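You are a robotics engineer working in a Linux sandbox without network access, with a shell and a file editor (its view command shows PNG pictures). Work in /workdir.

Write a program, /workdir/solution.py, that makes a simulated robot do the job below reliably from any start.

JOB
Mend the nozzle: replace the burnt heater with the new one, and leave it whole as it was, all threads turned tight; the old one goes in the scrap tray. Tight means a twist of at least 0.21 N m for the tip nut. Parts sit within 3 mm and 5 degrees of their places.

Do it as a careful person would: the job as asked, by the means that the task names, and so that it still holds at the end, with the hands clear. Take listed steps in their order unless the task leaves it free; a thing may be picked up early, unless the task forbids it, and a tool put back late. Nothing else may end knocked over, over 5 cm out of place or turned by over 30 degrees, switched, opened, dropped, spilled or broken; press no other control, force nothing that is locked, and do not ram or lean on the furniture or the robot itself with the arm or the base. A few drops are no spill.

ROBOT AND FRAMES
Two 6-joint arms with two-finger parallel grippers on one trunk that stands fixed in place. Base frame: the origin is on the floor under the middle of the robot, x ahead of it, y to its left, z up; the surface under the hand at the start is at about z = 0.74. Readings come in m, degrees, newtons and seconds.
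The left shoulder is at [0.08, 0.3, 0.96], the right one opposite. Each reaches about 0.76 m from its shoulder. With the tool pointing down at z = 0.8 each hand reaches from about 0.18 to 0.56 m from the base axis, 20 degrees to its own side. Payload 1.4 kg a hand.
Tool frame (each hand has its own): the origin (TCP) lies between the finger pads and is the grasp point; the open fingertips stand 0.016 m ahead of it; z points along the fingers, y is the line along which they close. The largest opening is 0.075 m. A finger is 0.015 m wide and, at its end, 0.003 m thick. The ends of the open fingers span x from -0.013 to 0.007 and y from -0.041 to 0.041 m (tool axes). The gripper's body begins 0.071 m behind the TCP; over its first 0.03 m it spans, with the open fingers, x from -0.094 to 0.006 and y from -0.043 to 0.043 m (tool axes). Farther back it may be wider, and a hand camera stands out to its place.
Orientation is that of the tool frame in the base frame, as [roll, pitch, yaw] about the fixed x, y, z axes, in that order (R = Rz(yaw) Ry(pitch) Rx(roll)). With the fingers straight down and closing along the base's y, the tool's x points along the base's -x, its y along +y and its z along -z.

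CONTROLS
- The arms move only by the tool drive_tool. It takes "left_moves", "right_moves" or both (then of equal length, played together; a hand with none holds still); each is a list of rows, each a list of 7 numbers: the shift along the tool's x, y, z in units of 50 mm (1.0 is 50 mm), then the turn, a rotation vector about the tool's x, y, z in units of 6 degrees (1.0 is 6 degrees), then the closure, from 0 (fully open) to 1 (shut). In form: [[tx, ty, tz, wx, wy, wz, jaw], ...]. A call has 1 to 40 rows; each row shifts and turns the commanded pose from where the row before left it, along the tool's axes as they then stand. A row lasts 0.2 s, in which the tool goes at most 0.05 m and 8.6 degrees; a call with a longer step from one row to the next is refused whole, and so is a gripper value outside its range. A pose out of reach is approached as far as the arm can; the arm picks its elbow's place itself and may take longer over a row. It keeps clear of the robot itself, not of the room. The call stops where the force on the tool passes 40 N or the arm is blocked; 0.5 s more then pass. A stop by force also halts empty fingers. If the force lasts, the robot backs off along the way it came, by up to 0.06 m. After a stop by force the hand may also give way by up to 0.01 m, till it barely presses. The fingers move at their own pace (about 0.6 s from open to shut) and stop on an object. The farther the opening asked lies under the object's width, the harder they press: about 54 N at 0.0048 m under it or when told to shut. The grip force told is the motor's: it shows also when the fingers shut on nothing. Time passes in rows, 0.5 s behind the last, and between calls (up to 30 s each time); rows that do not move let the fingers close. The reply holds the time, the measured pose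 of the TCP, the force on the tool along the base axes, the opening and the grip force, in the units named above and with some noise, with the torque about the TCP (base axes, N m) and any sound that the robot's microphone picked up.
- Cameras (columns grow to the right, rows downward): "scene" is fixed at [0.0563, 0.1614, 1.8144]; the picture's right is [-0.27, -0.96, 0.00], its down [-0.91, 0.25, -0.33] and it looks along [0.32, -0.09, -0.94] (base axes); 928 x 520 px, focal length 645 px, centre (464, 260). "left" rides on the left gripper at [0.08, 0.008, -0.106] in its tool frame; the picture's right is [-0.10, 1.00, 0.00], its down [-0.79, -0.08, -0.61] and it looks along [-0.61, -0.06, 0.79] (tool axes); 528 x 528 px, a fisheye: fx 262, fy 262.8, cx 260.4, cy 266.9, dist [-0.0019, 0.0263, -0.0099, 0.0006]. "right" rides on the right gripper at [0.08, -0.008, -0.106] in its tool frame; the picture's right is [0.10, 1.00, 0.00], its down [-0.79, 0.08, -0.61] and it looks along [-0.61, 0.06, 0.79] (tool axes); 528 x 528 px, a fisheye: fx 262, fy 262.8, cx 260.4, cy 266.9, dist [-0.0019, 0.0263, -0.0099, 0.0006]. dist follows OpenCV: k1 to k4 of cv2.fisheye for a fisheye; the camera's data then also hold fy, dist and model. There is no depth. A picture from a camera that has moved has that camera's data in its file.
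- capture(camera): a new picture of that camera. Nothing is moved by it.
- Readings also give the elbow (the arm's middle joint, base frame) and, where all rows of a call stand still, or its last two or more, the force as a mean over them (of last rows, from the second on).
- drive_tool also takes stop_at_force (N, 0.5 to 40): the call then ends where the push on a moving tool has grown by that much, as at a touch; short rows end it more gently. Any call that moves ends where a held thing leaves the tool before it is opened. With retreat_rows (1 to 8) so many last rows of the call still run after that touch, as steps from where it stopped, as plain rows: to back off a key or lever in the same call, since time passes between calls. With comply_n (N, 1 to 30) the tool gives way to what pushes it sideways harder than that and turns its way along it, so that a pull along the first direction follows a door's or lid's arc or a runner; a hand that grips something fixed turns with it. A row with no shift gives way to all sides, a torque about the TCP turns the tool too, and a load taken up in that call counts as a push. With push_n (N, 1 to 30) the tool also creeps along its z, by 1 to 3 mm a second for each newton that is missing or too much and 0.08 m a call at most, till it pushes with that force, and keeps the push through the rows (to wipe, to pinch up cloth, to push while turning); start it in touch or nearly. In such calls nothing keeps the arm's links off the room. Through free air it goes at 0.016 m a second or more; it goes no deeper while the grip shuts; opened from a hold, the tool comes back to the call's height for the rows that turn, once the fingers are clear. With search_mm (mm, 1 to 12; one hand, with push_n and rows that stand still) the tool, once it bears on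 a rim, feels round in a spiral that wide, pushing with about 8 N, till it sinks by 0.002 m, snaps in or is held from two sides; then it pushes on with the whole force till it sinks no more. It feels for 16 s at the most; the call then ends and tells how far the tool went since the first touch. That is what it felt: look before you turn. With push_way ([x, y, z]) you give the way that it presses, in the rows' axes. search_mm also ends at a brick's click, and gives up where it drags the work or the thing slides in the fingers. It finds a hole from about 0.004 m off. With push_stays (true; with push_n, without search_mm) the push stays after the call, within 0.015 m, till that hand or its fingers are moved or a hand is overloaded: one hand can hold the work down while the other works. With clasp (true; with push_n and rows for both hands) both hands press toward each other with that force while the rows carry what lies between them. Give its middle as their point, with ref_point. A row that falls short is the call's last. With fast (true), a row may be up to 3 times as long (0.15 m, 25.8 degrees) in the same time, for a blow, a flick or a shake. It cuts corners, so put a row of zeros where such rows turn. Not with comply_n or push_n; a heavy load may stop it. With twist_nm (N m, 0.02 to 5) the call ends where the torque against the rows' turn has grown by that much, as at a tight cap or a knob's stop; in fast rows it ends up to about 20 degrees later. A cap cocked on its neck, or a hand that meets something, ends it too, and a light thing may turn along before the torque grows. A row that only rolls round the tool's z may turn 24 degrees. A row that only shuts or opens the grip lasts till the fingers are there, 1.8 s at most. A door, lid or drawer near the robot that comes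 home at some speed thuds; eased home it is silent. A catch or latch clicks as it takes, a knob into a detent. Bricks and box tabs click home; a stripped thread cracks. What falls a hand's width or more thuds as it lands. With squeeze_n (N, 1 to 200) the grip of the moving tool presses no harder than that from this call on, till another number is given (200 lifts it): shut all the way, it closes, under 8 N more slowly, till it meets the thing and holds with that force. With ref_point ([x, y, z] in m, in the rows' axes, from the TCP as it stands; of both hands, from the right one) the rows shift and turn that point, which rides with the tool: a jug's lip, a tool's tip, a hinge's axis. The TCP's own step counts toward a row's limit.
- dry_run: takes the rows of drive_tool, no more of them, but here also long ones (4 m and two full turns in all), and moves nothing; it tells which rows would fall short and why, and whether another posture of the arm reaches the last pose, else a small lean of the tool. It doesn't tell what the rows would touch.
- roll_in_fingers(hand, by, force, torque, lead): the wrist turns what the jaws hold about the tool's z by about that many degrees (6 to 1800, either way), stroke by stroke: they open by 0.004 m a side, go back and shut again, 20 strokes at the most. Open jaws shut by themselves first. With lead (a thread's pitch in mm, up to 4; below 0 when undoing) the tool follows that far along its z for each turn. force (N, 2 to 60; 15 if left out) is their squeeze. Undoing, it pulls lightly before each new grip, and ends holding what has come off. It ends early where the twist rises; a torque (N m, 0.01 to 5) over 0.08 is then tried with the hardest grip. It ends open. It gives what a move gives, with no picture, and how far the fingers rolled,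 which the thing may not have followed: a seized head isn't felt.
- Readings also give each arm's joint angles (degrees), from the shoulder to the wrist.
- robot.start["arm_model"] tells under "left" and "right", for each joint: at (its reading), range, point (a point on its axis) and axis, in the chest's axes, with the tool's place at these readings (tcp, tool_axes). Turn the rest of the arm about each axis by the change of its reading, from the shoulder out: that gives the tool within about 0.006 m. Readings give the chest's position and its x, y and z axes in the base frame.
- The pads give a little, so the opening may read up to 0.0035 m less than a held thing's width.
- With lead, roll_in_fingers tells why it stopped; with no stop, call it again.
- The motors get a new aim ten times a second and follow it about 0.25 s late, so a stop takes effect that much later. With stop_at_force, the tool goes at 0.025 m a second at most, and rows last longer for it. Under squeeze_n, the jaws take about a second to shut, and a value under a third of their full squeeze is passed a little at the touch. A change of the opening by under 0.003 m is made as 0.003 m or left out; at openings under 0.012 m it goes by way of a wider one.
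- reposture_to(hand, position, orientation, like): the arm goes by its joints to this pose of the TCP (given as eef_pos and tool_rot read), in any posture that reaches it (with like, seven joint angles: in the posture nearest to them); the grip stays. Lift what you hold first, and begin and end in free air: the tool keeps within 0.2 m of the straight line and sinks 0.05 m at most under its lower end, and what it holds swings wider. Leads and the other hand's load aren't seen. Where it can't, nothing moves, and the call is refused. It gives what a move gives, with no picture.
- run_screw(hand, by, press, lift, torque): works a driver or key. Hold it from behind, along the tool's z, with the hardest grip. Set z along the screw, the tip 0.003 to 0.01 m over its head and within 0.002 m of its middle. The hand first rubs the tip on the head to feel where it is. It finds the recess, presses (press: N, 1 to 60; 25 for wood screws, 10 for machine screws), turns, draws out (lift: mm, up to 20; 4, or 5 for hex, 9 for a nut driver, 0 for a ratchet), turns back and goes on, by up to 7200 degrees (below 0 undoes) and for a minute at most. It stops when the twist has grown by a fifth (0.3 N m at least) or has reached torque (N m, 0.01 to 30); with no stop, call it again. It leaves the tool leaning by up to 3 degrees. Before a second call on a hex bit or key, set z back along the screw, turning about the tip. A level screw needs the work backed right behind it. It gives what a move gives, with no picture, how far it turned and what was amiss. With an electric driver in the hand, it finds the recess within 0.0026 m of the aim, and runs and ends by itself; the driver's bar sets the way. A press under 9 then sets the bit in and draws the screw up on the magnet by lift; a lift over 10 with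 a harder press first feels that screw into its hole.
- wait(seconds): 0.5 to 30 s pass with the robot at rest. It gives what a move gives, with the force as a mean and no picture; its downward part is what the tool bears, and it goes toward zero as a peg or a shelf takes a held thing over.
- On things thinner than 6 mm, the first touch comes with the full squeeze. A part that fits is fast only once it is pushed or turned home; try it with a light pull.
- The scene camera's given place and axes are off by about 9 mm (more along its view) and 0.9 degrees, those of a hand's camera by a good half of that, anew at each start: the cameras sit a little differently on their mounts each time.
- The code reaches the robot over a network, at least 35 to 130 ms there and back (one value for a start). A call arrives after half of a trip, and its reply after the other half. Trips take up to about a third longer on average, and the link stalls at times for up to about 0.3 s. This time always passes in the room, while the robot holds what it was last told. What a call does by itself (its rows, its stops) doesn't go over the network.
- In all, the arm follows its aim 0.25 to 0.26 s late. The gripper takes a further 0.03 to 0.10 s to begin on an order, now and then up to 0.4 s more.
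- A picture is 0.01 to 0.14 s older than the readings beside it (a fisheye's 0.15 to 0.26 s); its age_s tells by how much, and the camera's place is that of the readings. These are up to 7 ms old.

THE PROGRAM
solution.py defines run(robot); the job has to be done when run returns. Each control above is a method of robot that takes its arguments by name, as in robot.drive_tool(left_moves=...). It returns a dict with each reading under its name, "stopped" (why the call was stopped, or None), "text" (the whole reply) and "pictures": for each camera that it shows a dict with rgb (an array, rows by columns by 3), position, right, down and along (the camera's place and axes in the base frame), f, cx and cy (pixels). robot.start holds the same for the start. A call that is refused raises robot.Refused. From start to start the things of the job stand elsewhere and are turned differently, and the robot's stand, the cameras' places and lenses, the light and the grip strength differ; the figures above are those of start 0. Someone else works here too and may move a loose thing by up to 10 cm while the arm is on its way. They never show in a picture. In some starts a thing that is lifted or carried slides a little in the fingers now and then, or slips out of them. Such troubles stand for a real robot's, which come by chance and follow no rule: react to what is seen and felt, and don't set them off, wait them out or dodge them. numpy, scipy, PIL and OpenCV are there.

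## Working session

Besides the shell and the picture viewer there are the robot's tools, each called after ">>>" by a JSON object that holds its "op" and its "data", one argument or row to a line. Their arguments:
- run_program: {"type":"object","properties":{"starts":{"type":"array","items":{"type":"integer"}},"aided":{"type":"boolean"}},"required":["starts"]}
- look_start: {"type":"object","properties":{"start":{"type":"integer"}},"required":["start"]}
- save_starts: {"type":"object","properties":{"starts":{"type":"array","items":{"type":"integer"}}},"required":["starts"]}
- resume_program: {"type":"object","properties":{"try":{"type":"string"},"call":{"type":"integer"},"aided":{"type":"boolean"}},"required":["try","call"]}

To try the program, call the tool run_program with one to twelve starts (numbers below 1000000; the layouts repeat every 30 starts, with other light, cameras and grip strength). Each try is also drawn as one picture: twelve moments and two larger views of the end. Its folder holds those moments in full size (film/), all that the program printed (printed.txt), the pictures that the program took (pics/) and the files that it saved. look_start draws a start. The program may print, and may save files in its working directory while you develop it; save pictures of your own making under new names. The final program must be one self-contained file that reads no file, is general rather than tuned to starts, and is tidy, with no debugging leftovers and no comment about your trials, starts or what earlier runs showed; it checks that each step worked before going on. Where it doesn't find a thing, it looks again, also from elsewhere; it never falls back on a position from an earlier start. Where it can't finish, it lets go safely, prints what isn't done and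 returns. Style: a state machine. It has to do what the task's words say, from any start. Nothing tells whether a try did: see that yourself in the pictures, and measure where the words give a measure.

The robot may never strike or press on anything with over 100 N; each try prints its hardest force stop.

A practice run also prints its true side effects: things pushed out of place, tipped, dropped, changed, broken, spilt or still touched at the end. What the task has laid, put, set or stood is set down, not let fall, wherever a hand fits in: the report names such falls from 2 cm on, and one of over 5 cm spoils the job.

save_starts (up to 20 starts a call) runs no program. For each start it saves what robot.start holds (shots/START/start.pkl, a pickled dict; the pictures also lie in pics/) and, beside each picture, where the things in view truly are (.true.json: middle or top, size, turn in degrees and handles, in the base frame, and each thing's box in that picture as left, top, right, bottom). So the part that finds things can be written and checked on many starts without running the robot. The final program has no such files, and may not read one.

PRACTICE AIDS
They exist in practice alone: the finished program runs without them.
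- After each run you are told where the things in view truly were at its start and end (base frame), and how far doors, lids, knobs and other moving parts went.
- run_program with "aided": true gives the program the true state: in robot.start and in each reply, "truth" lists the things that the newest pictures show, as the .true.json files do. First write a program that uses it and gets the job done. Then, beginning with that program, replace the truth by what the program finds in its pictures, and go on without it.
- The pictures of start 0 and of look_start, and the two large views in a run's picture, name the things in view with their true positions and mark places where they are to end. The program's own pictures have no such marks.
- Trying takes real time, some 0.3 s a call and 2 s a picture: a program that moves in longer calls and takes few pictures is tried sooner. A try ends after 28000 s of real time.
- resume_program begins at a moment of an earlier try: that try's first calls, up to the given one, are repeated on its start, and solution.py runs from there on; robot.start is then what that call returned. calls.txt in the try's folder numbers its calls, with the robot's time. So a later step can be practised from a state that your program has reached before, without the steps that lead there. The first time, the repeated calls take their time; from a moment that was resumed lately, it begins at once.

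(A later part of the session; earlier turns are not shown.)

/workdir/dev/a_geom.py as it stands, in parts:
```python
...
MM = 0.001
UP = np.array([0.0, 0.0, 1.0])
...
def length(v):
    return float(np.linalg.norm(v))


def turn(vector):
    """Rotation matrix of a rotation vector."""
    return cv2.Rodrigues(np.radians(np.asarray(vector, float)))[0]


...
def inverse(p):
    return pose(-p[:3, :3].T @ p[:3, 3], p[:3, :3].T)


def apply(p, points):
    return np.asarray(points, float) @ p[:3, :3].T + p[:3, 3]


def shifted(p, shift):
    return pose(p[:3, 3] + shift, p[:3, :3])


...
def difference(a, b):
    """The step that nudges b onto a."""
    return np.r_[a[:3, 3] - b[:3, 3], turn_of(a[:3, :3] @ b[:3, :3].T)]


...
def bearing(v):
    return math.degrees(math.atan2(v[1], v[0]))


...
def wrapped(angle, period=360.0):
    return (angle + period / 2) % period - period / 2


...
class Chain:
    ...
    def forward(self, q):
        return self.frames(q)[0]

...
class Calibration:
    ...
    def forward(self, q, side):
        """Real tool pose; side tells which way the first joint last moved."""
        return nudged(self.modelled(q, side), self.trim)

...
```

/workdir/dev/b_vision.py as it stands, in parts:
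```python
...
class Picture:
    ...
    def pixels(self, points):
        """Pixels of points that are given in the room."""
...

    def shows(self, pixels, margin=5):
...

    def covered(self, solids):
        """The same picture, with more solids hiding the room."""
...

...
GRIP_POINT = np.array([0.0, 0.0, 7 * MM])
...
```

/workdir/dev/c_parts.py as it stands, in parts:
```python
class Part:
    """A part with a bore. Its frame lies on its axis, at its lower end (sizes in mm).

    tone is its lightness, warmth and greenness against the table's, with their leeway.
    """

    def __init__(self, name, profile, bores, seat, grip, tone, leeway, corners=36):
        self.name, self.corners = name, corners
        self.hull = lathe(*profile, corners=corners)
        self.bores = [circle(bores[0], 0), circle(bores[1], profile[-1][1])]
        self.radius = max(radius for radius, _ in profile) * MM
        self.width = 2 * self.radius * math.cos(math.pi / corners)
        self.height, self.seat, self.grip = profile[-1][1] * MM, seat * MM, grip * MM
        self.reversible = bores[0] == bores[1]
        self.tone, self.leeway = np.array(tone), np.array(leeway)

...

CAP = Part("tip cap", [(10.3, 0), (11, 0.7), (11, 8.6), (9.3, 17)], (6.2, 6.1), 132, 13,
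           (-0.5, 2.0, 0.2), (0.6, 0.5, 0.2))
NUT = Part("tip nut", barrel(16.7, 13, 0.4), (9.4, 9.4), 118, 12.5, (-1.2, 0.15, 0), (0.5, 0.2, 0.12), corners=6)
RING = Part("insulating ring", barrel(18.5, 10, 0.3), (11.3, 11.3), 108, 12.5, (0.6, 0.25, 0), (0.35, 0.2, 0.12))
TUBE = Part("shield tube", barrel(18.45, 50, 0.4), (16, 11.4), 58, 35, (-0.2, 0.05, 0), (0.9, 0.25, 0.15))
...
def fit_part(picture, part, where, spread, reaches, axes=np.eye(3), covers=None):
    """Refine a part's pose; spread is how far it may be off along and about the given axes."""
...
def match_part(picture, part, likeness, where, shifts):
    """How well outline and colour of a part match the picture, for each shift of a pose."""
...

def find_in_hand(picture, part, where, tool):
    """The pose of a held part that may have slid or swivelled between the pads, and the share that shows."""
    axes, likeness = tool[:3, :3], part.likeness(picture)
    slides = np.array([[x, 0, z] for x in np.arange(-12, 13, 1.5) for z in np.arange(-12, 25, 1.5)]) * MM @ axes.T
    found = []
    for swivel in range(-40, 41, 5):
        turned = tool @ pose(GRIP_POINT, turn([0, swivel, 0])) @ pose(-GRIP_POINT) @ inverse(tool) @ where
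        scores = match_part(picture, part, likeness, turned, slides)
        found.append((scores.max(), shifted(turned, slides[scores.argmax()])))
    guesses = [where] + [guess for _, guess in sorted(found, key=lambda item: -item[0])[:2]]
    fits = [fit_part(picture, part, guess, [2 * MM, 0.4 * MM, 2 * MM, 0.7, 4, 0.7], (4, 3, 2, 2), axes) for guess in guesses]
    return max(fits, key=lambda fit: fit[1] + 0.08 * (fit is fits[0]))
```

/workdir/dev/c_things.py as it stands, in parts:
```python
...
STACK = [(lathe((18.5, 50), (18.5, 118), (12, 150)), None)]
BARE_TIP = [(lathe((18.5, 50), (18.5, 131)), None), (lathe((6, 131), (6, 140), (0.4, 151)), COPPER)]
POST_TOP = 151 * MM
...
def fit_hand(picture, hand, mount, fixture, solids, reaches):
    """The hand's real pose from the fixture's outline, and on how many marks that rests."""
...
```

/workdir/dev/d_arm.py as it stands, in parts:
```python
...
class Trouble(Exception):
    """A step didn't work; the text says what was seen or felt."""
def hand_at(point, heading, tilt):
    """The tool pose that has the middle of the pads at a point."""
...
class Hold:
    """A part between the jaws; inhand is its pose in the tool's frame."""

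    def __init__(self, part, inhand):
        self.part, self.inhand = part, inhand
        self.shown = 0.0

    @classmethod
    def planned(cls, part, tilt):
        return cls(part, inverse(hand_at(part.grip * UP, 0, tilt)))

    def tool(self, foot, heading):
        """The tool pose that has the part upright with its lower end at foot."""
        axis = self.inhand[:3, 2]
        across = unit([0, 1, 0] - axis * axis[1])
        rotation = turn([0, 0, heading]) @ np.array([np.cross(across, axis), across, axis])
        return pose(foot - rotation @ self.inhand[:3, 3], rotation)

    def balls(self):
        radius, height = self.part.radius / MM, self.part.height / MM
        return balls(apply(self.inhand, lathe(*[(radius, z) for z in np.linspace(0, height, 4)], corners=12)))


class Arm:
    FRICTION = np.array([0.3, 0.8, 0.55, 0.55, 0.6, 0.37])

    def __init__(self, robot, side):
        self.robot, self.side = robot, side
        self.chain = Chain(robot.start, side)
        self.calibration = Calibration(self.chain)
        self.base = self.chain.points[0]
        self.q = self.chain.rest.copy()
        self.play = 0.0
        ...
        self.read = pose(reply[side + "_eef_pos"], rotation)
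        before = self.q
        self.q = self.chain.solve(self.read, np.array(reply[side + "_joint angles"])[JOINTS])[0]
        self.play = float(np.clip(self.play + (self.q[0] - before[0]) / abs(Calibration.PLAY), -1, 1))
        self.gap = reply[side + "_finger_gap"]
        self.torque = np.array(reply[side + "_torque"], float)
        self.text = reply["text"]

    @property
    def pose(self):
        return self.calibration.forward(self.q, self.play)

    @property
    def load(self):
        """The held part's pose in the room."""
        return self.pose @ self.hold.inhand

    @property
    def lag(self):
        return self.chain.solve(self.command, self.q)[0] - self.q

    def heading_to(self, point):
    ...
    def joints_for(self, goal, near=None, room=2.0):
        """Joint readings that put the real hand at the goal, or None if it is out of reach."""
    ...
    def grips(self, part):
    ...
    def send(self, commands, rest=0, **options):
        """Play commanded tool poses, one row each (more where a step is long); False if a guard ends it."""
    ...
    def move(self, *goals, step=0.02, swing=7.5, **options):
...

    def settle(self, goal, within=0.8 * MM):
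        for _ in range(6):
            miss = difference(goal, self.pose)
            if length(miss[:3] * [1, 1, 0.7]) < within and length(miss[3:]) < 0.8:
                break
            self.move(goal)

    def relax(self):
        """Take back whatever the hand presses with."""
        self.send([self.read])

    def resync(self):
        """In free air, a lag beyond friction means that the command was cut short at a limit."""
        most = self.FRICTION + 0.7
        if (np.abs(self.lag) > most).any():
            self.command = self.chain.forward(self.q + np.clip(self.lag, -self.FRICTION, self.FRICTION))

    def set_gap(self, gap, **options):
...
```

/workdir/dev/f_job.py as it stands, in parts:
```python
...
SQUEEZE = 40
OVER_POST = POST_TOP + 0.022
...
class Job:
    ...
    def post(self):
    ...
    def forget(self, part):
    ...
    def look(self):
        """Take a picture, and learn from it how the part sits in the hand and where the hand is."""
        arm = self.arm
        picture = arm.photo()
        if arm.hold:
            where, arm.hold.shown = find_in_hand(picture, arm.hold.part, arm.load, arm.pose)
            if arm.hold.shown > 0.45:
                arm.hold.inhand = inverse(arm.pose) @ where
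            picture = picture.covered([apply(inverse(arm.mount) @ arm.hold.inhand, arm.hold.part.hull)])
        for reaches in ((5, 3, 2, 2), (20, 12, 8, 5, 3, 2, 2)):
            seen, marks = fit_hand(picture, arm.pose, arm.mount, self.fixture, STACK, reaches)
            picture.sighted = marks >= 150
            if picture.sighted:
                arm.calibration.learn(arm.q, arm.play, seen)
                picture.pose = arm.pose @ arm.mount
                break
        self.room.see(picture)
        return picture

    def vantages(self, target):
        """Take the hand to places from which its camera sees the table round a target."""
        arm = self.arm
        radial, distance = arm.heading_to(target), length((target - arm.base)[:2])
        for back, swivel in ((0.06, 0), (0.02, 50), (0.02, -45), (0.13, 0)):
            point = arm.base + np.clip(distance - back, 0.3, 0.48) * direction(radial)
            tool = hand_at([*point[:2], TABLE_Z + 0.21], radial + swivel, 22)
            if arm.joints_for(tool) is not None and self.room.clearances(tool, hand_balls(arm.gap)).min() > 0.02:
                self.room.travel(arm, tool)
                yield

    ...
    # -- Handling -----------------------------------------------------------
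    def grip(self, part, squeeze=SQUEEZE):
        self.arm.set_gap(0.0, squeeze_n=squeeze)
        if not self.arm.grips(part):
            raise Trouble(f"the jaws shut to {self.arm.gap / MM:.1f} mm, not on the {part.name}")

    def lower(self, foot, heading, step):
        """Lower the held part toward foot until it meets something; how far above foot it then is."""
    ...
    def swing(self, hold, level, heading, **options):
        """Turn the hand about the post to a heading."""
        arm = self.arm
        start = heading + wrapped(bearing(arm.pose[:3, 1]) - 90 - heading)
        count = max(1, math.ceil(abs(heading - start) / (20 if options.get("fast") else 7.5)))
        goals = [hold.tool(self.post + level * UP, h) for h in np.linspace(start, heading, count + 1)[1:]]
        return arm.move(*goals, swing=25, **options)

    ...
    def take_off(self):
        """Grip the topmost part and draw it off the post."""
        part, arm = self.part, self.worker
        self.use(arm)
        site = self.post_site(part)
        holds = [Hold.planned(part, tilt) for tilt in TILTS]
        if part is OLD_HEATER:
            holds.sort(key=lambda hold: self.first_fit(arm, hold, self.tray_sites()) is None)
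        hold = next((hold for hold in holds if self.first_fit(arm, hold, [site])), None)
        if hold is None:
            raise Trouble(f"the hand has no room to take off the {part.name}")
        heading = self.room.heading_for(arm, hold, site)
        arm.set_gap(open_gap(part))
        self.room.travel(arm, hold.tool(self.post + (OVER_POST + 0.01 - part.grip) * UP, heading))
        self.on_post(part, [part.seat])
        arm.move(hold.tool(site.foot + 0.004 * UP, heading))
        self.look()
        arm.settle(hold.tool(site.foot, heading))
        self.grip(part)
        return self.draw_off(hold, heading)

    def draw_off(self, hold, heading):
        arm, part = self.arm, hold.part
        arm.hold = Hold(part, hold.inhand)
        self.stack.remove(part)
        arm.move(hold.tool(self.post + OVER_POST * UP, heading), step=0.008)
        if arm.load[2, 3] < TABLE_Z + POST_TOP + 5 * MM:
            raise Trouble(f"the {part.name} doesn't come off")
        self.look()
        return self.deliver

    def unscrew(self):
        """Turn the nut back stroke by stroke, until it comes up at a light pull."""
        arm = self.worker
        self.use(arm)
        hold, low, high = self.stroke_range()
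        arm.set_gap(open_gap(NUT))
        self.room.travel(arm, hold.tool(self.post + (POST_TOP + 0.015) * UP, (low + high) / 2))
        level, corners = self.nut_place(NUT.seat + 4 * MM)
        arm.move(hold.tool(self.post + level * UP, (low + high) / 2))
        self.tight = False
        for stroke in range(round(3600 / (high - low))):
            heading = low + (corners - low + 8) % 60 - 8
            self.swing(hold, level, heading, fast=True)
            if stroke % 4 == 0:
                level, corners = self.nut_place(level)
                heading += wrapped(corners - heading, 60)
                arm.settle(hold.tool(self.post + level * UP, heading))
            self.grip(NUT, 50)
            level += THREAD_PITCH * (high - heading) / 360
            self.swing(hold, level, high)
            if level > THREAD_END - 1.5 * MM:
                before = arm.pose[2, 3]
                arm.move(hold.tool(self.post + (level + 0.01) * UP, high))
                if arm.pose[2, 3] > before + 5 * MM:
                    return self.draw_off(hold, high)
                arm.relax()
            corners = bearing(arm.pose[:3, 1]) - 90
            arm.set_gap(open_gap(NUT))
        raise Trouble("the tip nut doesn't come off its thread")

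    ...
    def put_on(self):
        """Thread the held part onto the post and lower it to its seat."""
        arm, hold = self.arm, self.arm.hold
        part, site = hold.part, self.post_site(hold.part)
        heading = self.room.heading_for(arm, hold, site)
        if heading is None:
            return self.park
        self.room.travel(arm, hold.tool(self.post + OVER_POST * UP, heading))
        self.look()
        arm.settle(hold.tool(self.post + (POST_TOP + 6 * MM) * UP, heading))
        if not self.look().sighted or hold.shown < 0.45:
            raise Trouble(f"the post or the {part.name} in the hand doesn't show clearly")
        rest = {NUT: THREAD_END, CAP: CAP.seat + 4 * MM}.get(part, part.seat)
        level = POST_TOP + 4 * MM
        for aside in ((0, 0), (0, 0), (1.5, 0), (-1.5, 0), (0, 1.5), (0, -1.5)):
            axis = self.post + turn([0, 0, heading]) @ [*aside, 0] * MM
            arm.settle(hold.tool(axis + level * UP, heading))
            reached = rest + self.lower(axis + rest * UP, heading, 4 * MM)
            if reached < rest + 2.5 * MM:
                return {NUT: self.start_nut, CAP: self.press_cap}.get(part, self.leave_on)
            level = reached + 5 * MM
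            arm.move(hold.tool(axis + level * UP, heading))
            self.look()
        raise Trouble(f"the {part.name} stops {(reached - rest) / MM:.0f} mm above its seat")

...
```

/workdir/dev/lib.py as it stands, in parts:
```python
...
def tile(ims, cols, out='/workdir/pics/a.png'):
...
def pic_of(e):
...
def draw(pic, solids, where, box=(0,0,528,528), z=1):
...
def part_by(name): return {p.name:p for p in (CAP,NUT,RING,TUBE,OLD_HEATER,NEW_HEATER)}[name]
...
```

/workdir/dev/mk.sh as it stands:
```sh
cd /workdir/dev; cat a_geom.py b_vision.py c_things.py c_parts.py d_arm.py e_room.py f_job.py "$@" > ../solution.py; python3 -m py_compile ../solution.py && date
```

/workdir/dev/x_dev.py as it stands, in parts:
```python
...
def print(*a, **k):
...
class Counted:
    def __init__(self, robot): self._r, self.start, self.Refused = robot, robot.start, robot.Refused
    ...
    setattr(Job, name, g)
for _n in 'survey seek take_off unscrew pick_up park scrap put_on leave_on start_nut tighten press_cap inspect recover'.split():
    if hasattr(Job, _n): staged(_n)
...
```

```bash
cd /workdir/dev; python3 - <<'E'
s=open('d_arm.py').read()
s=s.replace("FRICTION = np.array([0.3, 0.8, 0.55, 0.55, 0.6, 0.37])","FRICTION = np.array([0.23, 0.68, 0.42, 0.42, 0.48, 0.28])")
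a=s.index("    def settle("); b=s.index("    def relax")
s=s[:a]+'''    def settle(self, goal, within=0.8):
        """Close in on a pose to about so many mm; a joint that sticks is pushed harder each time."""
        for _ in range(9):
            q = self.joints_for(goal, room=0.0)
            if q is None or length(difference(goal, self.pose) * [1000, 1000, 700, 0.7, 0.7, 0.7]) < within:
                break
            way, lag = np.sign(q - self.q), self.lag
            lead = way * np.clip(way * lag, self.FRICTION, self.FRICTION + 0.6)
            idle = np.clip(lag, -self.FRICTION, self.FRICTION) / 2
            self.send([self.chain.forward(q + np.where(np.abs(q - self.q) > 0.04, lead, idle))], 1)

'''+s[b:]
s=s.replace("most = self.FRICTION + 0.7","most = self.FRICTION + 0.9")
s=s.replace('''    def tool(self, foot, heading):''','''    @classmethod
    def taken(cls, part, foot, tool):
        """The hold that jaws get when they shut on a part that stands at foot."""
        hold = cls.planned(part, math.degrees(math.asin(-tool[2, 0])) * -1)
        hold.inhand[:3, 3] = apply(inverse(tool), foot) * [1, 0, 1]
        return hold

    def tool(self, foot, heading):''').replace("math.degrees(math.asin(-tool[2, 0])) * -1","-math.degrees(math.asin(tool[2, 0]))")
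open('d_arm.py','w').write(s)

s=open('c_parts.py').read()
a=s.index("def find_in_hand")
s=s[:a]+'''def find_in_hand(picture, part, where, tool):
    """The pose of a held part that may have slid or swivelled between the pads, and the share that shows."""
    def refined(guess, slack):
        spread = [slack * MM, 0.4 * MM, slack * MM, 0.6, 2 * slack, 0.6]
        return fit_part(picture, part, guess, spread, (4, 3, 2, 2), tool[:3, :3], covers=[])

    best = refined(where, 1.2)
    if best[1] > 0.8:
        return best
    fits, likeness = [(best[1] + 0.08, best)], part.likeness(picture)
    slides = np.array([[x, 0, z] for x in range(-12, 13) for z in np.arange(-12, 22, 1.5)]) * MM @ tool[:3, :3].T
    for swivel in range(-40, 41, 8):
        turned = tool @ pose(GRIP_POINT, turn([0, swivel, 0])) @ pose(-GRIP_POINT) @ inverse(tool) @ where
        fit = refined(shifted(turned, slides[match_part(picture, part, likeness, turned, slides).argmax()]), 2.5)
        fits.append((fit[1] - abs(swivel) / 500, fit))
    return max(fits, key=lambda item: item[0])[1]


'''
s=s.replace("def __init__(self, name, profile, bores, seat, grip, tone, leeway, corners=36):","def __init__(self, name, profile, bores, seat, entry, grip, tone, leeway, corners=36):")
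s=s.replace("self.height, self.seat, self.grip = profile[-1][1] * MM, seat * MM, grip * MM","self.height, self.seat, self.entry, self.grip = profile[-1][1] * MM, seat * MM, entry * MM, grip * MM")
s=s.replace("    tone is its lightness","    seat is its level on the post, entry the level below which it fits closely.\n    tone is its lightness")
s=s.replace("132, 13,","132, 149, 13,").replace("118, 12.5,","118, 132, 12.5,").replace("108, 12.5,","108, 131, 12.5,").replace("58, 35,","58, 105, 35,").replace("50, 41,","50, 131, 41,")
open('c_parts.py','w').write(s)

s=open('f_job.py').read()
s=s.replace("arm.hold.shown > 0.45","arm.hold.shown > 0.55").replace("hold.shown < 0.45","hold.shown < 0.55")
s=s.replace('''    def grip(self, part, squeeze=SQUEEZE):
        self.arm.set_gap(0.0, squeeze_n=squeeze)
        if not self.arm.grips(part):
            raise Trouble(f"the jaws shut to {self.arm.gap / MM:.1f} mm, not on the {part.name}")
''','''    def grip(self, part, squeeze=SQUEEZE):
        self.arm.relax()
        self.arm.set_gap(0.0, squeeze_n=squeeze)
        if not self.arm.grips(part):
            raise Trouble(f"the jaws shut to {self.arm.gap / MM:.1f} mm, not on the {part.name}")
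''')
s=s.replace('''        self.grip(part)
        return self.draw_off(hold, heading)

    def draw_off(self, hold, heading):
        arm, part = self.arm, hold.part
        arm.hold = Hold(part, hold.inhand)
        self.stack.remove(part)
        arm.move(hold.tool(self.post + OVER_POST * UP, heading), step=0.008)
''','''        self.grip(part)
        arm.hold = Hold.taken(part, site.foot, arm.pose)
        return self.draw_off

    def draw_off(self):
        """Lift the held part straight up until it is clear of the post."""
        arm, part = self.arm, self.arm.hold.part
        self.stack.remove(part)
        arm.move(arm.hold.tool(self.post + OVER_POST * UP, arm.heading), step=0.008)
''')
s=s.replace('''                before = arm.pose[2, 3]
                arm.move(hold.tool(self.post + (level + 0.01) * UP, high))
                if arm.pose[2, 3] > before + 5 * MM:
                    return self.draw_off(hold, high)
''','''                before = arm.pose
                arm.move(hold.tool(self.post + (level + 0.01) * UP, high))
                if arm.pose[2, 3] > before[2, 3] + 5 * MM:
                    arm.hold = Hold.taken(NUT, self.post + level * UP, before)
                    return self.draw_off
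''')
s=s.replace("        arm.hold = Hold(part, hold.inhand)\n        self.forget(part)\n        arm.move(hold.tool(","        arm.hold = Hold.taken(part, where[:3, 3], arm.pose)\n        self.forget(part)\n        arm.move(hold.tool(")
s=s.replace("bearing(arm.pose[:3, 1]) - 90","arm.heading")
s=s.replace("level = POST_TOP + 4 * MM\n","level = part.entry + 3 * MM\n        arm.move(hold.tool(self.post + (level + 2 * MM) * UP, heading), step=0.006)\n")
s=s.replace("arm.settle(hold.tool(self.post + (POST_TOP + 6 * MM) * UP, heading))","arm.settle(hold.tool(self.post + (POST_TOP + 6 * MM) * UP, heading), 1.5)")
s=s.replace("arm.settle(hold.tool(self.post + level * UP, heading))","arm.settle(hold.tool(self.post + level * UP, heading), 1.2)")
open('f_job.py','w').write(s)
s=open('d_arm.py').read()
s=s.replace('''    @property
    def load(self):''','''    @property
    def heading(self):
        return wrapped(bearing(self.pose[:3, 1]) - 90)

    @property
    def load(self):''')
open('d_arm.py','w').write(s)
s=open('x_dev.py').read()
s=s.replace("take_off unscrew","take_off draw_off unscrew")
open('x_dev.py','w').write(s)
E
python3 - <<'E'
exec(open('/workdir/dev/lib.py').read()); exec(open('/workdir/dev/d_arm.py').read())
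t=hand_at([.4,.1,.8],33,22); h=Hold.taken(CAP,np.array([.4,.1,.8-.013]),t); print(h.inhand-Hold.planned(CAP,22).inhand)
E
sh mk.sh x_dev.py
```

```text
[[0. 0. 0. 0.]
 [0. 0. 0. 0.]
 [0. 0. 0. 0.]
 [0. 0. 0. 0.]]
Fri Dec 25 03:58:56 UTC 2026
```

>>> {"op": "run_program", "data": {
  "starts": [0],
  "aided": true
}}

```text
start 0: the program ran to its end; ended at 608 s after 412 calls; force stops 0; side effects: hn heater is still touched; picture: runs/018_start0/film.png
truly, at the start (base frame, m): new heater middle [0.28, -0.023, 0.768], turned -23.0 degrees; shield tube middle [0.48, 0.1, 0.823], turned -90.0 degrees; insulating ring middle [0.48, 0.1, 0.853], turned -90.0 degrees; tip nut middle [0.48, 0.1, 0.865], turned -90.0 degrees; tip cap middle [0.48, 0.1, 0.881], turned -90.0 degrees; burnt heater middle [0.48, 0.1, 0.817], turned -90.0 degrees; scrap top [0.5, -0.18, 0.744], turned -90.0 degrees; scrap tray middle [0.5, -0.18, 0.754], turned -90.0 degrees; core middle [0.249, 0.08, 0.764], turned -78.0 degrees; leaflet middle [0.758, 0.129, 0.873], turned -99.0 degrees
truly, at the end (base frame, m): new heater middle [0.485, 0.097, 0.922], turned 18.0 degrees; shield tube middle [0.361, 0.19, 0.765], turned -85.0 degrees; insulating ring middle [0.372, 0.264, 0.745], turned -70.0 degrees; tip nut middle [0.462, 0.298, 0.746], turned -31.0 degrees; tip cap middle [0.429, 0.234, 0.748], turned -75.0 degrees; burnt heater middle [0.505, -0.182, 0.771], turned 174.0 degrees; scrap top [0.5, -0.18, 0.744], turned -90.0 degrees; core middle [0.249, 0.08, 0.764], turned -78.0 degrees; leaflet middle [0.758, 0.129, 0.873], turned -99.0 degrees; scrap tray middle [0.5, -0.18, 0.754], turned -90.0 degrees
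Trouble: the new heater stops 91 mm above its seat.
end recover clock 607.4 calls 412
```

```bash
cd /workdir; grep -v '^\[.*\]       [lr] n=' runs/018_start0/dev.txt | cut -c1-230 | sed -n '9,140p'
```

```text
[  13   28.2]   look#3 sighted=True trim=[ 0.5 -0.7 -0.1 -0.   0.4 -0.1]
[  13   28.2]   tray True [ 511.6 -177.   737.2]
[  13   28.2] == take_off part=tip cap arm=left stack=5 cpu=2
[  16   33.4]   look#4 sighted=True trim=[-0.3 -0.2 -0.4 -0.1 -0.4 -0. ]
[  16   33.4]   on_post tip cap at [ -0.9   0.3 131.6] yaw=0.0 lean=1.3 share=0.78 true z=132.5 yaw=30.0 tilt=0
[  18   34.9]   look#5 sighted=True trim=[ 0.3 -0.2 -0.1  0.1 -0.1 -0. ]
[  27   45.3] == draw_off part=tip cap arm=left stack=5 cpu=3
[  28   47.4]    !! None ['heard: pop']
[  29   47.4]   look#6 sighted=True trim=[ 0.2  0.2 -0.8 -0.  -0.1  0.1] held share=0.78 foot_in_tool=[ 5.1  0.1 16.9] axis=[-0.325 -0.002 -0.946] lean=0.2 foot=[ -4.5   2.4 163.8] err=[-2.4  1.5  0.3] truetilt=1
[  29   47.4] == park part=tip cap arm=left stack=4 cpu=3
[  31   52.6]   look#7 sighted=True trim=[-0.4 -0.6 -0.4 -0.1  0.1  0. ] held share=0.81 foot_in_tool=[ 5.9  0.1 15.8] axis=[-0.332 -0.001 -0.943] lean=0.5 foot=[-62.6 130.3  66.3] err=[-1.9  0.8  0.8] truetilt=1
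[  40   63.0]   look#8 sighted=True trim=[-0.7 -0.9 -0.2  0.   0.3  0.1]
[  40   63.0]   spot tip cap r=0.025 -> True [417.4 239.9 741.7] ('err', array([-2.2,  1.3,  2.2]))
[  40   63.0] == unscrew part=tip nut arm=left stack=4 cpu=3
[  43   69.9]   look#9 sighted=True trim=[-0.2 -0.1 -0.1 -0.  -0.3 -0. ]
[  43   69.9]   on_post tip nut at [ -0.6   0.1 116.8] yaw=2.4 lean=0.5 share=0.89 true z=118.5 yaw=30.0 tilt=0
[  46   72.9]   look#10 sighted=True trim=[-1.2  0.2  0.1 -0.1 -0.6  0.2]
[  46   72.9]   on_post tip nut at [ -1.3   0.  116.9] yaw=2.4 lean=2.9 share=0.83 true z=118.5 yaw=30.0 tilt=0
[  69  112.3]   look#11 sighted=True trim=[-0.9 -2.3  0.1  0.2  0.  -0.1]
[  69  112.3]   on_post tip nut at [ -0.7   0.3 119.2] yaw=35.5 lean=1.2 share=0.83 true z=120.5 yaw=3.0 tilt=0
[  99  160.4]   look#12 sighted=True trim=[ 0.3 -0.3  0.1  0.3  0.2  0.1]
[  99  160.4]   on_post tip nut at [ -0.4   0.4 121.3] yaw=35.6 lean=0.7 share=0.77 true z=122.5 yaw=3.0 tilt=0
[ 129  209.6]   look#13 sighted=True trim=[ 0.2 -0.1 -0.1  0.3  0.1  0.2]
[ 129  209.6]   on_post tip nut at [ -0.7   0.3 123.3] yaw=35.3 lean=0.6 share=0.73 true z=124.5 yaw=3.0 tilt=0
[ 159  258.1]   look#14 sighted=True trim=[-0.2 -0.2  0.2  0.2  0.1  0.2]
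[ 159  258.1]   on_post tip nut at [ -0.7   0.3 125.2] yaw=36.2 lean=1.0 share=0.84 true z=126.5 yaw=4.0 tilt=0
[ 184  296.9] == draw_off part=tip nut arm=left stack=4 cpu=5
[ 186  298.8]   look#15 sighted=True trim=[ 0.1 -0.4  0.2  0.6 -0.1  0. ] held share=0.87 foot_in_tool=[11.1 -0.2 23.8] axis=[-0.243 -0.002 -0.97 ] lean=1.9 foot=[  2.   -5.2 171.6] err=[-0.4 -0.5 -0.9] truetilt=1
[ 186  298.8] == park part=tip nut arm=left stack=3 cpu=5
[ 188  305.2]   look#16 sighted=True trim=[-0.1 -1.   0.6 -0.1  0.3  0. ] held share=0.92 foot_in_tool=[11.1 -0.1 23.8] axis=[-0.238 -0.005 -0.971] lean=0.7 foot=[-27.8 189.1  67. ] err=[ 0.4  1.2 -1.5] truetilt=2
[ 197  315.8]   look#17 sighted=True trim=[-0.4 -1.5 -0.1 -0.3  0.3  0.1]
[ 197  315.8]   spot tip nut r=0.025 -> True [449.1 305.2 739.4] ('err', array([-0.7,  1.2, -0.1]))
[ 197  315.8] == take_off part=insulating ring arm=left stack=3 cpu=6
[ 200  321.5]   look#18 sighted=True trim=[-0.3 -0.4 -0.5 -0.  -0.2 -0.1]
[ 200  321.5]   on_post insulating ring at [ -1.    0.3 107.7] yaw=0.0 lean=0.3 share=0.66 true z=108.0 yaw=30.0 tilt=0
[ 202  323.3]   look#19 sighted=True trim=[ 1.1  0.3 -0.4  0.  -0.1 -0. ]
[ 213  335.6] == draw_off part=insulating ring arm=left stack=3 cpu=6
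[ 215  338.3]   look#20 sighted=True trim=[ 0.4  0.2 -0.6  0.  -0.1 -0.1] held share=0.86 foot_in_tool=[ 9.3 -0.1 18.7] axis=[-0.342 -0.002 -0.94 ] lean=0.5 foot=[  0.7  -0.9 165.5] err=[-2.4  1.   0.5] truetilt=0
[ 215  338.3] == park part=insulating ring arm=left stack=2 cpu=6
[ 217  344.5]   look#21 sighted=False trim=[ 0.4  0.2 -0.6  0.  -0.1 -0.1] held share=0.96 foot_in_tool=[ 9.4 -0.1 18.5] axis=[-0.35  -0.002 -0.937] lean=0.4 foot=[-120.3  162.1   60.9] err=[-0.2  2.1 -0.1] truetilt=0
[ 225  354.2]   look#22 sighted=False trim=[ 0.4  0.2 -0.6  0.  -0.1 -0.1]
[ 225  354.2]   spot insulating ring r=0.025 -> True [361.4 269.3 739.5] ('err', array([ 0.2,  3.1, -0.5]))
[ 225  354.2] == take_off part=shield tube arm=left stack=2 cpu=7
[ 228  361.1]   look#23 sighted=True trim=[ 0.3  0.  -0.2 -0.  -0.1 -0.1]
[ 228  361.1]   on_post shield tube at [-0.6  0.1 55.8] yaw=0.0 lean=0.8 share=0.63 true z=58.0 yaw=30.0 tilt=0
[ 230  363.2]   look#24 sighted=True trim=[ 1.4 -0.5 -0.2  0.2  0.1 -0. ]
[ 236  371.0] == draw_off part=shield tube arm=left stack=2 cpu=7
[ 238  374.9]   look#25 sighted=True trim=[-0.1  0.1 -0.7 -0.1 -0.1 -0. ] held share=0.80 foot_in_tool=[11.4 -0.1 41.4] axis=[-0.343 -0.001 -0.939] lean=1.6 foot=[ -5.2   2.  163.9] err=[-1.5  0.8 -0.1] truetilt=2
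[ 238  374.9] == park part=shield tube arm=left stack=1 cpu=7
[ 240  381.1]   look#26 sighted=False trim=[-0.1  0.1 -0.7 -0.1 -0.1 -0. ] held share=0.78 foot_in_tool=[11.2  0.  41.4] axis=[-0.338 -0.003 -0.941] lean=1.1 foot=[-131.7   84.2   62.7] err=[-0.6  0.5 -0.3] truetilt=1
[ 249  391.8]   look#27 sighted=True trim=[-0.1 -0.  -0.2 -0.1  0.2 -0.1]
[ 249  391.8]   spot shield tube r=0.025 -> True [352.7 192.8 739. ] ('err', array([-0.5,  0.9, -1. ]))
[ 249  391.8] == take_off part=burnt heater arm=left stack=1 cpu=8
[ 252  399.0]   look#28 sighted=True trim=[-0.1 -0.3 -0.1 -0.  -0.2 -0.1]
[ 252  399.0]   on_post burnt heater at [-0.7  0.3 48.6] yaw=0.0 lean=0.2 share=0.72 true z=50.5 yaw=30.0 tilt=0
[ 254  401.2]   look#29 sighted=True trim=[ 1.1 -0.3 -0.1  0.2  0.1 -0. ]
[ 260  409.2] == draw_off part=burnt heater arm=left stack=1 cpu=9
[ 262  413.3]   look#30 sighted=True trim=[-0.2 -0.1 -0.3 -0.  -0.2 -0. ] held share=0.75 foot_in_tool=[14.4 -0.2 46.1] axis=[-0.34   0.002 -0.94 ] lean=0.2 foot=[ -1.7   0.6 167.8] err=[-1.7  0.5 -0.7] truetilt=1
[ 262  413.3] == park part=burnt heater arm=left stack=0 cpu=10
[ 264  418.1]   look#31 sighted=True trim=[ 0.6 -0.  -1.   0.2  0.3 -0.3] held share=0.73 foot_in_tool=[14.4 -0.2 46.1] axis=[-0.338  0.003 -0.941] lean=0.6 foot=[-124.  -105.    62.6] err=[-0.2  0.3 -0.9] truetilt=1
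[ 273  428.7]   look#32 sighted=True trim=[ 1.9  1.5 -1.2  0.3  0.2  0. ]
[ 273  428.7]   spot burnt heater r=0.025 -> True [353.7   1.5 739.7] ('err', array([-1. , -0.2, -0.8]))
[ 273  428.7] == pick_up part=burnt heater arm=left stack=0 cpu=11
[ 276  441.2] == pick_up part=burnt heater arm=right stack=0 cpu=12
[ 279  447.3]   look#33 sighted=False trim=[ 0.  -0.   0.1 -0.  -0.   0. ]
[ 279  447.3]   spot burnt heater r=0.025 -> False False ('true', array([393. ,  87.4, 768. ]), 0)
[ 279  447.3]   spot burnt heater r=0.125 -> True [391.4  88.7 743.9] ('err', array([-1.2,  1.5,  3.4]))
[ 280  448.8] == pick_up part=burnt heater arm=right stack=0 cpu=14
[ 283  454.6]   look#34 sighted=True trim=[-0.3 -0.2 -1.3  0.  -0.3 -0. ]
[ 283  454.6]   spot burnt heater r=0.025 -> True [392.2  86.7 739.1] ('err', array([-0.7, -0.5, -1.4]))
[ 285  456.1]   look#35 sighted=True trim=[ 0.3  0.3 -1.3  0.  -0.2  0.1]
[ 285  456.1]   spot burnt heater r=0.025 -> True [392.5  86.7 738.9] ('err', array([-0.5, -0.5, -1.6]))
[ 297  469.6]   look#36 sighted=True trim=[-0.4 -0.6 -1.8  0.  -0.2  0. ] held share=0.79 foot_in_tool=[13.2  0.  44.4] axis=[-0.346  0.001 -0.938] lean=1.7 foot=[-88.4 -25.6  51.8] err=[-0.9 -0.2 -0.7] truetilt=2
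[ 297  469.6] == scrap part=burnt heater arm=right stack=0 cpu=16
[ 299  474.4]   look#37 sighted=False trim=[-0.4 -0.6 -1.8  0.  -0.2  0. ] held share=0.74 foot_in_tool=[13.3 -0.1 44.3] axis=[-0.345  0.001 -0.939] lean=0.8 foot=[  29.2 -280.4   62.4] err=[-4.3 -4.6 -2.1] truetilt=1
[ 299  474.4]   tray True [ 505.4 -176.8  736.5]
[ 306  484.3] == pick_up part=new heater arm=right stack=0 cpu=16
[ 307  487.9] == pick_up part=new heater arm=left stack=0 cpu=17
[ 310  494.9]   look#38 sighted=False trim=[ 1.9  1.5 -1.2  0.3  0.2  0. ]
[ 310  494.9]   spot new heater r=0.025 -> True [280.4 -25.1 738.7] ('err', array([-1.2, -0.6, -1.8]))
[ 312  496.4]   look#39 sighted=False trim=[ 1.9  1.5 -1.2  0.3  0.2  0. ]
[ 312  496.4]   spot new heater r=0.025 -> True [279.8 -25.2 738.8] ('err', array([-1.7, -0.5, -1.7]))
[ 325  511.3]   look#40 sighted=False trim=[ 1.9  1.5 -1.2  0.3  0.2  0. ] held share=0.74 foot_in_tool=[13.9 -0.4 46.1] axis=[-0.34   0.007 -0.94 ] lean=0.7 foot=[-198.2 -128.5   57.5] err=[-1.2 -1.2 -0. ] truetilt=1
[ 325  511.3] == put_on part=new heater arm=left stack=0 cpu=17
[ 327  516.7]   look#41 sighted=True trim=[-0.8 -0.7 -0.3 -0.  -0.3 -0. ] held share=0.76 foot_in_tool=[13.9 -0.5 46.1] axis=[-0.341  0.008 -0.94 ] lean=0.5 foot=[ -5.7  -3.  171.2] err=[-2.  -0.  -0.3] truetilt=0
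[ 334  523.7]   look#42 sighted=True trim=[ 0.2 -0.  -0.9  0.  -0.1  0. ] held share=0.76 foot_in_tool=[13.9 -0.5 46.1] axis=[-0.341  0.007 -0.94 ] lean=0.4 foot=[  0.5   1.3 155.5] err=[-1.4  1.1 -0.1] truetilt=1
[ 346  537.0]   look#43 sighted=True trim=[-0.5 -0.4 -0.8 -0.  -0.2 -0. ] held share=0.72 foot_in_tool=[13.9 -0.4 46. ] axis=[-0.34   0.006 -0.94 ] lean=0.2 foot=[  0.9  -0.5 141.4] err=[-1.3  0.5 -0.1] truetilt=0
[ 358  549.4]   look#44 sighted=True trim=[-0.2  0.  -0.6 -0.  -0.2  0. ] held share=0.75 foot_in_tool=[13.9 -0.4 46. ] axis=[-0.34   0.006 -0.94 ] lean=0.2 foot=[  1.1   0.4 144.2] err=[-2.   0.3 -0.3] truetilt=0
[ 371  563.4]   look#45 sighted=True trim=[-0.1 -0.4 -0.6  0.1 -0.2  0. ] held share=0.76 foot_in_tool=[13.8 -0.4 46.1] axis=[-0.339  0.007 -0.941] lean=0.1 foot=[  2.4  -1.1 148.6] err=[-1.7  0.7 -0.9] truetilt=0
[ 388  582.5]   look#46 sighted=True trim=[-0.2 -0.3 -0.7  0.1 -0.2  0. ] held share=0.70 foot_in_tool=[14.  -0.4 46.1] axis=[-0.341  0.006 -0.94 ] lean=0.3 foot=[  1.3   1.3 140.2] err=[-1.8  0.2 -0.3] truetilt=0
[ 400  595.0]   look#47 sighted=True trim=[-0.5 -0.1 -1.   0.1 -0.2  0. ] held share=0.73 foot_in_tool=[13.9 -0.3 46.1] axis=[-0.339  0.005 -0.941] lean=0.3 foot=[  2.5   0.9 140.4] err=[-1.6  0.8 -0.1] truetilt=0
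[ 412  607.4]   look#48 sighted=True trim=[-0.7 -0.  -0.7 -0.  -0.3 -0. ] held share=0.77 foot_in_tool=[14.  -0.3 46.1] axis=[-0.341  0.005 -0.94 ] lean=0.8 foot=[  3.   -2.7 153.6] err=[-2.5  0.2 -0.9] truetilt=0
[ 412  607.4] >>> Trouble: the new heater stops 91 mm above its seat.
[ 412  607.4] == recover part=new heater arm=left stack=0 cpu=21
```

```bash
cd /workdir; awk '/\[ 327 /,/\[ 372 /' runs/018_start0/dev.txt | cut -c1-150; cat > dev/t6.py <<'E'
exec(open('/workdir/dev/lib.py').read()); exec(open('/workdir/dev/d_arm.py').read())
L=load('018_start0'); ims=[]
for k in (6,9,12,23,28,41,42,43):
    e=L[k]; p=pic_of(e)
    if e['hold']: p=p.covered([apply(inverse(e['mount'])@e['hold'][1],part_by(e['hold'][0]).hull)])
    c=p.pixels(e['N'][:3,3]+[0,0,.138]).astype(int)
    ims.append(draw(p,BARE_TIP,e['N'],(c[0]-30,c[1]-35,c[0]+30,c[1]+35),6))
    for sol in (STACK,BARE_TIP):
        seen,m=fit_hand(p,e['tool'],e['mount'],e['N'],sol,(5,3,2,2)); print(k,m,(difference(seen,e['tool'])*[1e3,1e3,1e3,1,1,1]).round(2),end=' ')
    print()
tile(ims,4)
E
python3 dev/t6.py
```

```text
[ 327  516.7]   look#41 sighted=True trim=[-0.8 -0.7 -0.3 -0.  -0.3 -0. ] held share=0.76 foot_in_tool=[13.9 -0.5 46.1] axis=[-0.341  0.008 -0.94 ] le
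[ 328  518.2]       l n=1 foot=[  1.1   1.2 158. ] hd=-24.7 lag=[-0.1  1.2 -0.2  0.2 -0.6 -0.3] F=[ 1. -1. -1.] Mz=-0.01 gap=28.8 
[ 329  519.3]       l n=1 foot=[ -1.2   0.6 152.6] hd=-24.9 lag=[ 0.2  0.7 -0.6  0.4 -0.3 -0.1] F=[-3.  2. -3.] Mz=0.03 gap=28.8 
[ 330  520.4]       l n=1 foot=[  3.6  -0.2 156.6] hd=-24.6 lag=[ 0.2 -1.  -0.2 -0.   0.4  0.1] F=[-1. -0. -2.] Mz=-0.04 gap=28.8 
[ 331  521.5]       l n=1 foot=[  2.2  -0.5 156.1] hd=-24.8 lag=[ 0.3 -1.3  0.6  0.7 -0.4 -0.3] F=[ 1. -0. -1.] Mz=0.0 gap=28.8 
[ 332  522.6]       l n=1 foot=[  0.5   1.8 155.6] hd=-24.7 lag=[ 0.4 -1.5  0.8  0.6  0.2 -0.2] F=[-1.  1. -2.] Mz=0.03 gap=28.8 
[ 333  523.7]       l n=1 foot=[ -0.4   0.6 156. ] hd=-24.9 lag=[ 0.3 -1.5  0.9 -0.6 -0.6 -0.1] F=[ 1.  0. -1.] Mz=0.03 gap=28.8 
[ 334  523.7]   look#42 sighted=True trim=[ 0.2 -0.  -0.9  0.  -0.1  0. ] held share=0.76 foot_in_tool=[13.9 -0.5 46.1] axis=[-0.341  0.007 -0.94 ] le
[ 335  525.9]       l n=4 foot=[  3.7  -0.  139.4] hd=-24.7 lag=[ 0.3 -1.3  2.2 -1.4 -0.2  0. ] F=[ 2. -0. -1.] Mz=0.05 gap=28.8 
[ 336  526.9]       l n=1 foot=[  2.8   0.4 134.5] hd=-24.8 lag=[ 0.3 -1.7  1.7 -1.1 -0.6  0.1] F=[ 2. -2. -1.] Mz=0.02 gap=28.8 
[ 337  528.0]       l n=1 foot=[  2.4  -0.6 134.4] hd=-24.7 lag=[ 0.4 -1.7  1.7 -1.1 -0.4  0.2] F=[ 1. -1.  0.] Mz=-0.03 gap=28.8 
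[ 338  529.1]       l n=1 foot=[  3.2   0.1 134.1] hd=-24.8 lag=[ 0.4 -1.5  1.4 -0.7  0.1 -0.2] F=[ 2. -1. -2.] Mz=0.0 gap=28.8 
[ 339  530.1]       l n=1 foot=[ -1.7   1.  133.6] hd=-24.8 lag=[ 0.2 -1.6  1.5 -0.4 -0.6 -0.1] F=[ 1. -0. -1.] Mz=-0.02 gap=28.8 
[ 340  531.2]       l n=1 foot=[ -1.6  -0.2 133.9] hd=-25.0 lag=[ 0.2 -1.6  1.6 -1.2 -0.4 -0. ] F=[ 0.  1. -2.] Mz=0.05 gap=28.8 
[ 341  532.2]       l n=1 foot=[  3.6   0.8 134.6] hd=-24.7 lag=[ 0.  -1.5  1.5 -0.8 -0.1 -0. ] F=[ 1. -0. -1.] Mz=-0.04 gap=28.8 
[ 342  533.3]       l n=1 foot=[ -1.8   0.2 133.7] hd=-24.9 lag=[ 0.1 -1.5  1.4 -0.2 -0.4 -0.1] F=[ 2. -1. -1.] Mz=0.01 gap=28.8 
[ 343  534.5]       l n=1 foot=[  0.3   0.2 133.8] hd=-24.9 lag=[ 0.1 -1.4  1.3 -0.6  0.4  0. ] F=[ 2. -1. -0.] Mz=-0.04 gap=28.8 
[ 344  535.9]       l n=2 foot=[  2.3  -1.  133.8] hd=-24.9 lag=[-0.  -0.6  1.6 -1.1 -0.2  0.1] F=[ 0. -0. -1.] Mz=-0.02 gap=28.8 
[ 345  537.0]       l n=1 foot=[  1.5  -0.1 141.3] hd=-24.8 lag=[ 0.  -0.9  0.5 -0.2  0.   0.1] F=[-1.  0. -3.] Mz=-0.02 gap=28.8 
[ 346  537.0]   look#43 sighted=True trim=[-0.5 -0.4 -0.8 -0.  -0.2 -0. ] held share=0.72 foot_in_tool=[13.9 -0.4 46. ] axis=[-0.34   0.006 -0.94 ] le
[ 347  538.5]       l n=1 foot=[  1.   -0.5 141.1] hd=-24.9 lag=[-0.  -0.4  1.1 -0.7 -0.   0. ] F=[-2.  1. -1.] Mz=0.03 gap=28.8 
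[ 348  539.6]       l n=1 foot=[  2.2  -1.  141.3] hd=-24.9 lag=[-0.  -0.2  1.5 -0.7 -0.   0. ] F=[-0. -0. -0.] Mz=0.04 gap=28.8 
[ 349  540.7]       l n=1 foot=[ -1.4   0.9 139. ] hd=-24.8 lag=[ 0.  -0.1  1.1 -0.6 -0.  -0. ] F=[-0. -1. -1.] Mz=-0.01 gap=28.8 
[ 350  541.7]       l n=1 foot=[  1.7  -0.4 141.2] hd=-24.8 lag=[ 0.  -0.1  0.8 -0.8 -0.1 -0.1] F=[-1.  0. -2.] Mz=0.02 gap=28.8 
[ 351  542.8]       l n=1 foot=[  1.8  -0.4 141.5] hd=-24.8 lag=[ 0.  -0.7  1.3 -0.9 -0.1 -0.3] F=[-1.  0. -2.] Mz=0.03 gap=28.8 
[ 352  543.9]       l n=1 foot=[  2.6  -0.8 141.5] hd=-24.8 lag=[ 0.1 -0.4  1.7 -1.  -0.1 -0.2] F=[-1. -0. -3.] Mz=-0.02 gap=28.8 
[ 353  544.9]       l n=1 foot=[  3.2  -1.  139.9] hd=-24.8 lag=[ 0.1 -0.7  1.1 -0.4 -0.1 -0.1] F=[ 1. -1. -1.] Mz=0.01 gap=28.8 
[ 354  546.0]       l n=1 foot=[ -2.2   1.2 138.8] hd=-24.9 lag=[ 0.  -0.3  1.1 -0.2 -0.  -0. ] F=[-2.  2. -2.] Mz=0.01 gap=28.8 
[ 355  547.1]       l n=1 foot=[ -1.    0.8 138.9] hd=-24.7 lag=[ 0.  -0.2  1.2 -0.8 -0.1  0.1] F=[-1.  0. -1.] Mz=0.0 gap=28.8 
[ 356  548.3]       l n=2 foot=[  2.2  -0.6 139.5] hd=-24.8 lag=[ 0.1 -0.1  1.3 -0.8 -0.2 -0.2] F=[-0. -1. -1.] Mz=-0.03 gap=28.8 
[ 357  549.4]       l n=1 foot=[  0.8   0.  143.9] hd=-24.8 lag=[ 0.   0.4 -0.5  0.6 -0.2 -0.1] F=[-2.  1. -2.] Mz=-0.01 gap=28.8 
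[ 358  549.4]   look#44 sighted=True trim=[-0.2  0.  -0.6 -0.  -0.2  0. ] held share=0.75 foot_in_tool=[13.9 -0.4 46. ] axis=[-0.34   0.006 -0.94 ] le
[ 359  551.0]       l n=1 foot=[  2.7  -0.3 144. ] hd=-24.9 lag=[ 0.1  0.   0.6  0.  -0.5 -0.2] F=[-2.  1. -2.] Mz=0.01 gap=28.8 
[ 360  552.1]       l n=1 foot=[  3.2  -0.9 144.3] hd=-24.8 lag=[ 0.3 -1.1  1.3 -0.6 -0.2  0.3] F=[ 2. -0. -2.] Mz=0.01 gap=28.8 
[ 361  553.3]       l n=1 foot=[  2.    0.8 141.1] hd=-24.8 lag=[ 0.3 -1.3  0.6 -0.1  0.2  0.2] F=[-0. -0. -2.] Mz=0.01 gap=28.8 
[ 362  554.4]       l n=1 foot=[  1.5  -1.1 143. ] hd=-24.8 lag=[ 0.3 -1.4 -0.5  0.6 -0.4  0.1] F=[-1. -1. -1.] Mz=-0.02 gap=28.8 
[ 363  555.5]       l n=1 foot=[  3.5   0.4 146.2] hd=-24.7 lag=[ 0.1 -1.4 -0.   0.5  0.  -0.3] F=[ 0.  0. -2.] Mz=0.0 gap=28.8 
[ 364  556.5]       l n=1 foot=[  3.   -1.4 146.2] hd=-25.0 lag=[ 0.2 -1.3  0.8 -0.4 -0.4 -0. ] F=[ 1.  0. -1.] Mz=0.01 gap=28.8 
[ 365  557.6]       l n=1 foot=[  2.3   0.5 143.3] hd=-24.8 lag=[ 0.2 -0.4  0.6  0.1  0.1  0.3] F=[ 1. -1. -1.] Mz=0.01 gap=28.8 
[ 366  558.7]       l n=1 foot=[  2.2  -1.  146.4] hd=-24.8 lag=[ 0.1 -0.9  0.3 -0.1 -0.5  0.2] F=[-1.  1. -2.] Mz=0.0 gap=28.8 
[ 367  559.8]       l n=1 foot=[  4.7  -1.7 146.7] hd=-24.9 lag=[ 0.1 -0.9  0.9 -0.2 -0.3 -0.3] F=[ 1. -2. -2.] Mz=0.0 gap=28.8 
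[ 368  561.0]       l n=2 foot=[  4.   -1.4 143.9] hd=-24.8 lag=[ 0.1 -0.3  0.8 -0.2 -0.2 -0. ] F=[ 1. -0. -2.] Mz=0.01 gap=28.8 
[ 369  562.3]       l n=2 foot=[  3.6  -1.2 142.5] hd=-24.8 lag=[ 0.  -0.4  1.2 -0.8 -0.2 -0.1] F=[ 2. -1. -1.] Mz=0.02 gap=28.8 
[ 370  563.4]       l n=1 foot=[  2.2  -0.7 148.7] hd=-24.9 lag=[-0.   0.1  0.1  0.1 -0.3 -0.1] F=[-2.  1. -3.] Mz=0.0 gap=28.8 
[ 371  563.4]   look#45 sighted=True trim=[-0.1 -0.4 -0.6  0.1 -0.2  0. ] held share=0.76 foot_in_tool=[13.8 -0.4 46.1] axis=[-0.339  0.007 -0.941] le
[ 372  565.0]       l n=1 foot=[  1.7  -1.1 147.6] hd=-24.9 lag=[-0.2 -1.6  2.  -1.  -0.5 -0.1] F=[ 2. -2. -2.] Mz=-0.03 gap=28.8 
6 265 [-0.   -0.01 -0.01  0.   -0.    0.  ] 6 292 [ 0.92 -0.63  0.23  0.21  0.33  0.05] 
9 257 [-0.03  0.01 -0.   -0.   -0.01  0.  ] 9 278 [ 1.35 -0.36  0.12  0.12  0.44 -0.  ] 
12 334 [ 0.01 -0.01 -0.    0.    0.    0.  ] 12 362 [ 0.58 -0.65 -0.03  0.29  0.25 -0.01] 
23 272 [-0.01 -0.   -0.    0.   -0.   -0.  ] 23 298 [ 0.71 -0.16  0.09  0.05  0.23  0.01] 
28 268 [-0.02  0.   -0.   -0.   -0.01  0.  ] 28 294 [ 1.37 -0.2   0.09  0.06  0.43 -0.01] 
41 247 [-0.18 -0.04 -0.02  0.01 -0.05  0.01] 41 268 [ 2.1  -0.08  0.19  0.03  0.58 -0.02] 
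42 255 [-0.02 -0.    0.01  0.   -0.01 -0.  ] 42 268 [ 1.43 -0.47  0.17  0.14  0.43  0.02] 
43 268 [-0.03  0.02 -0.   -0.01 -0.01 -0.  ] 43 268 [-0.03  0.02 -0.   -0.01 -0.01 -0.  ] 
```

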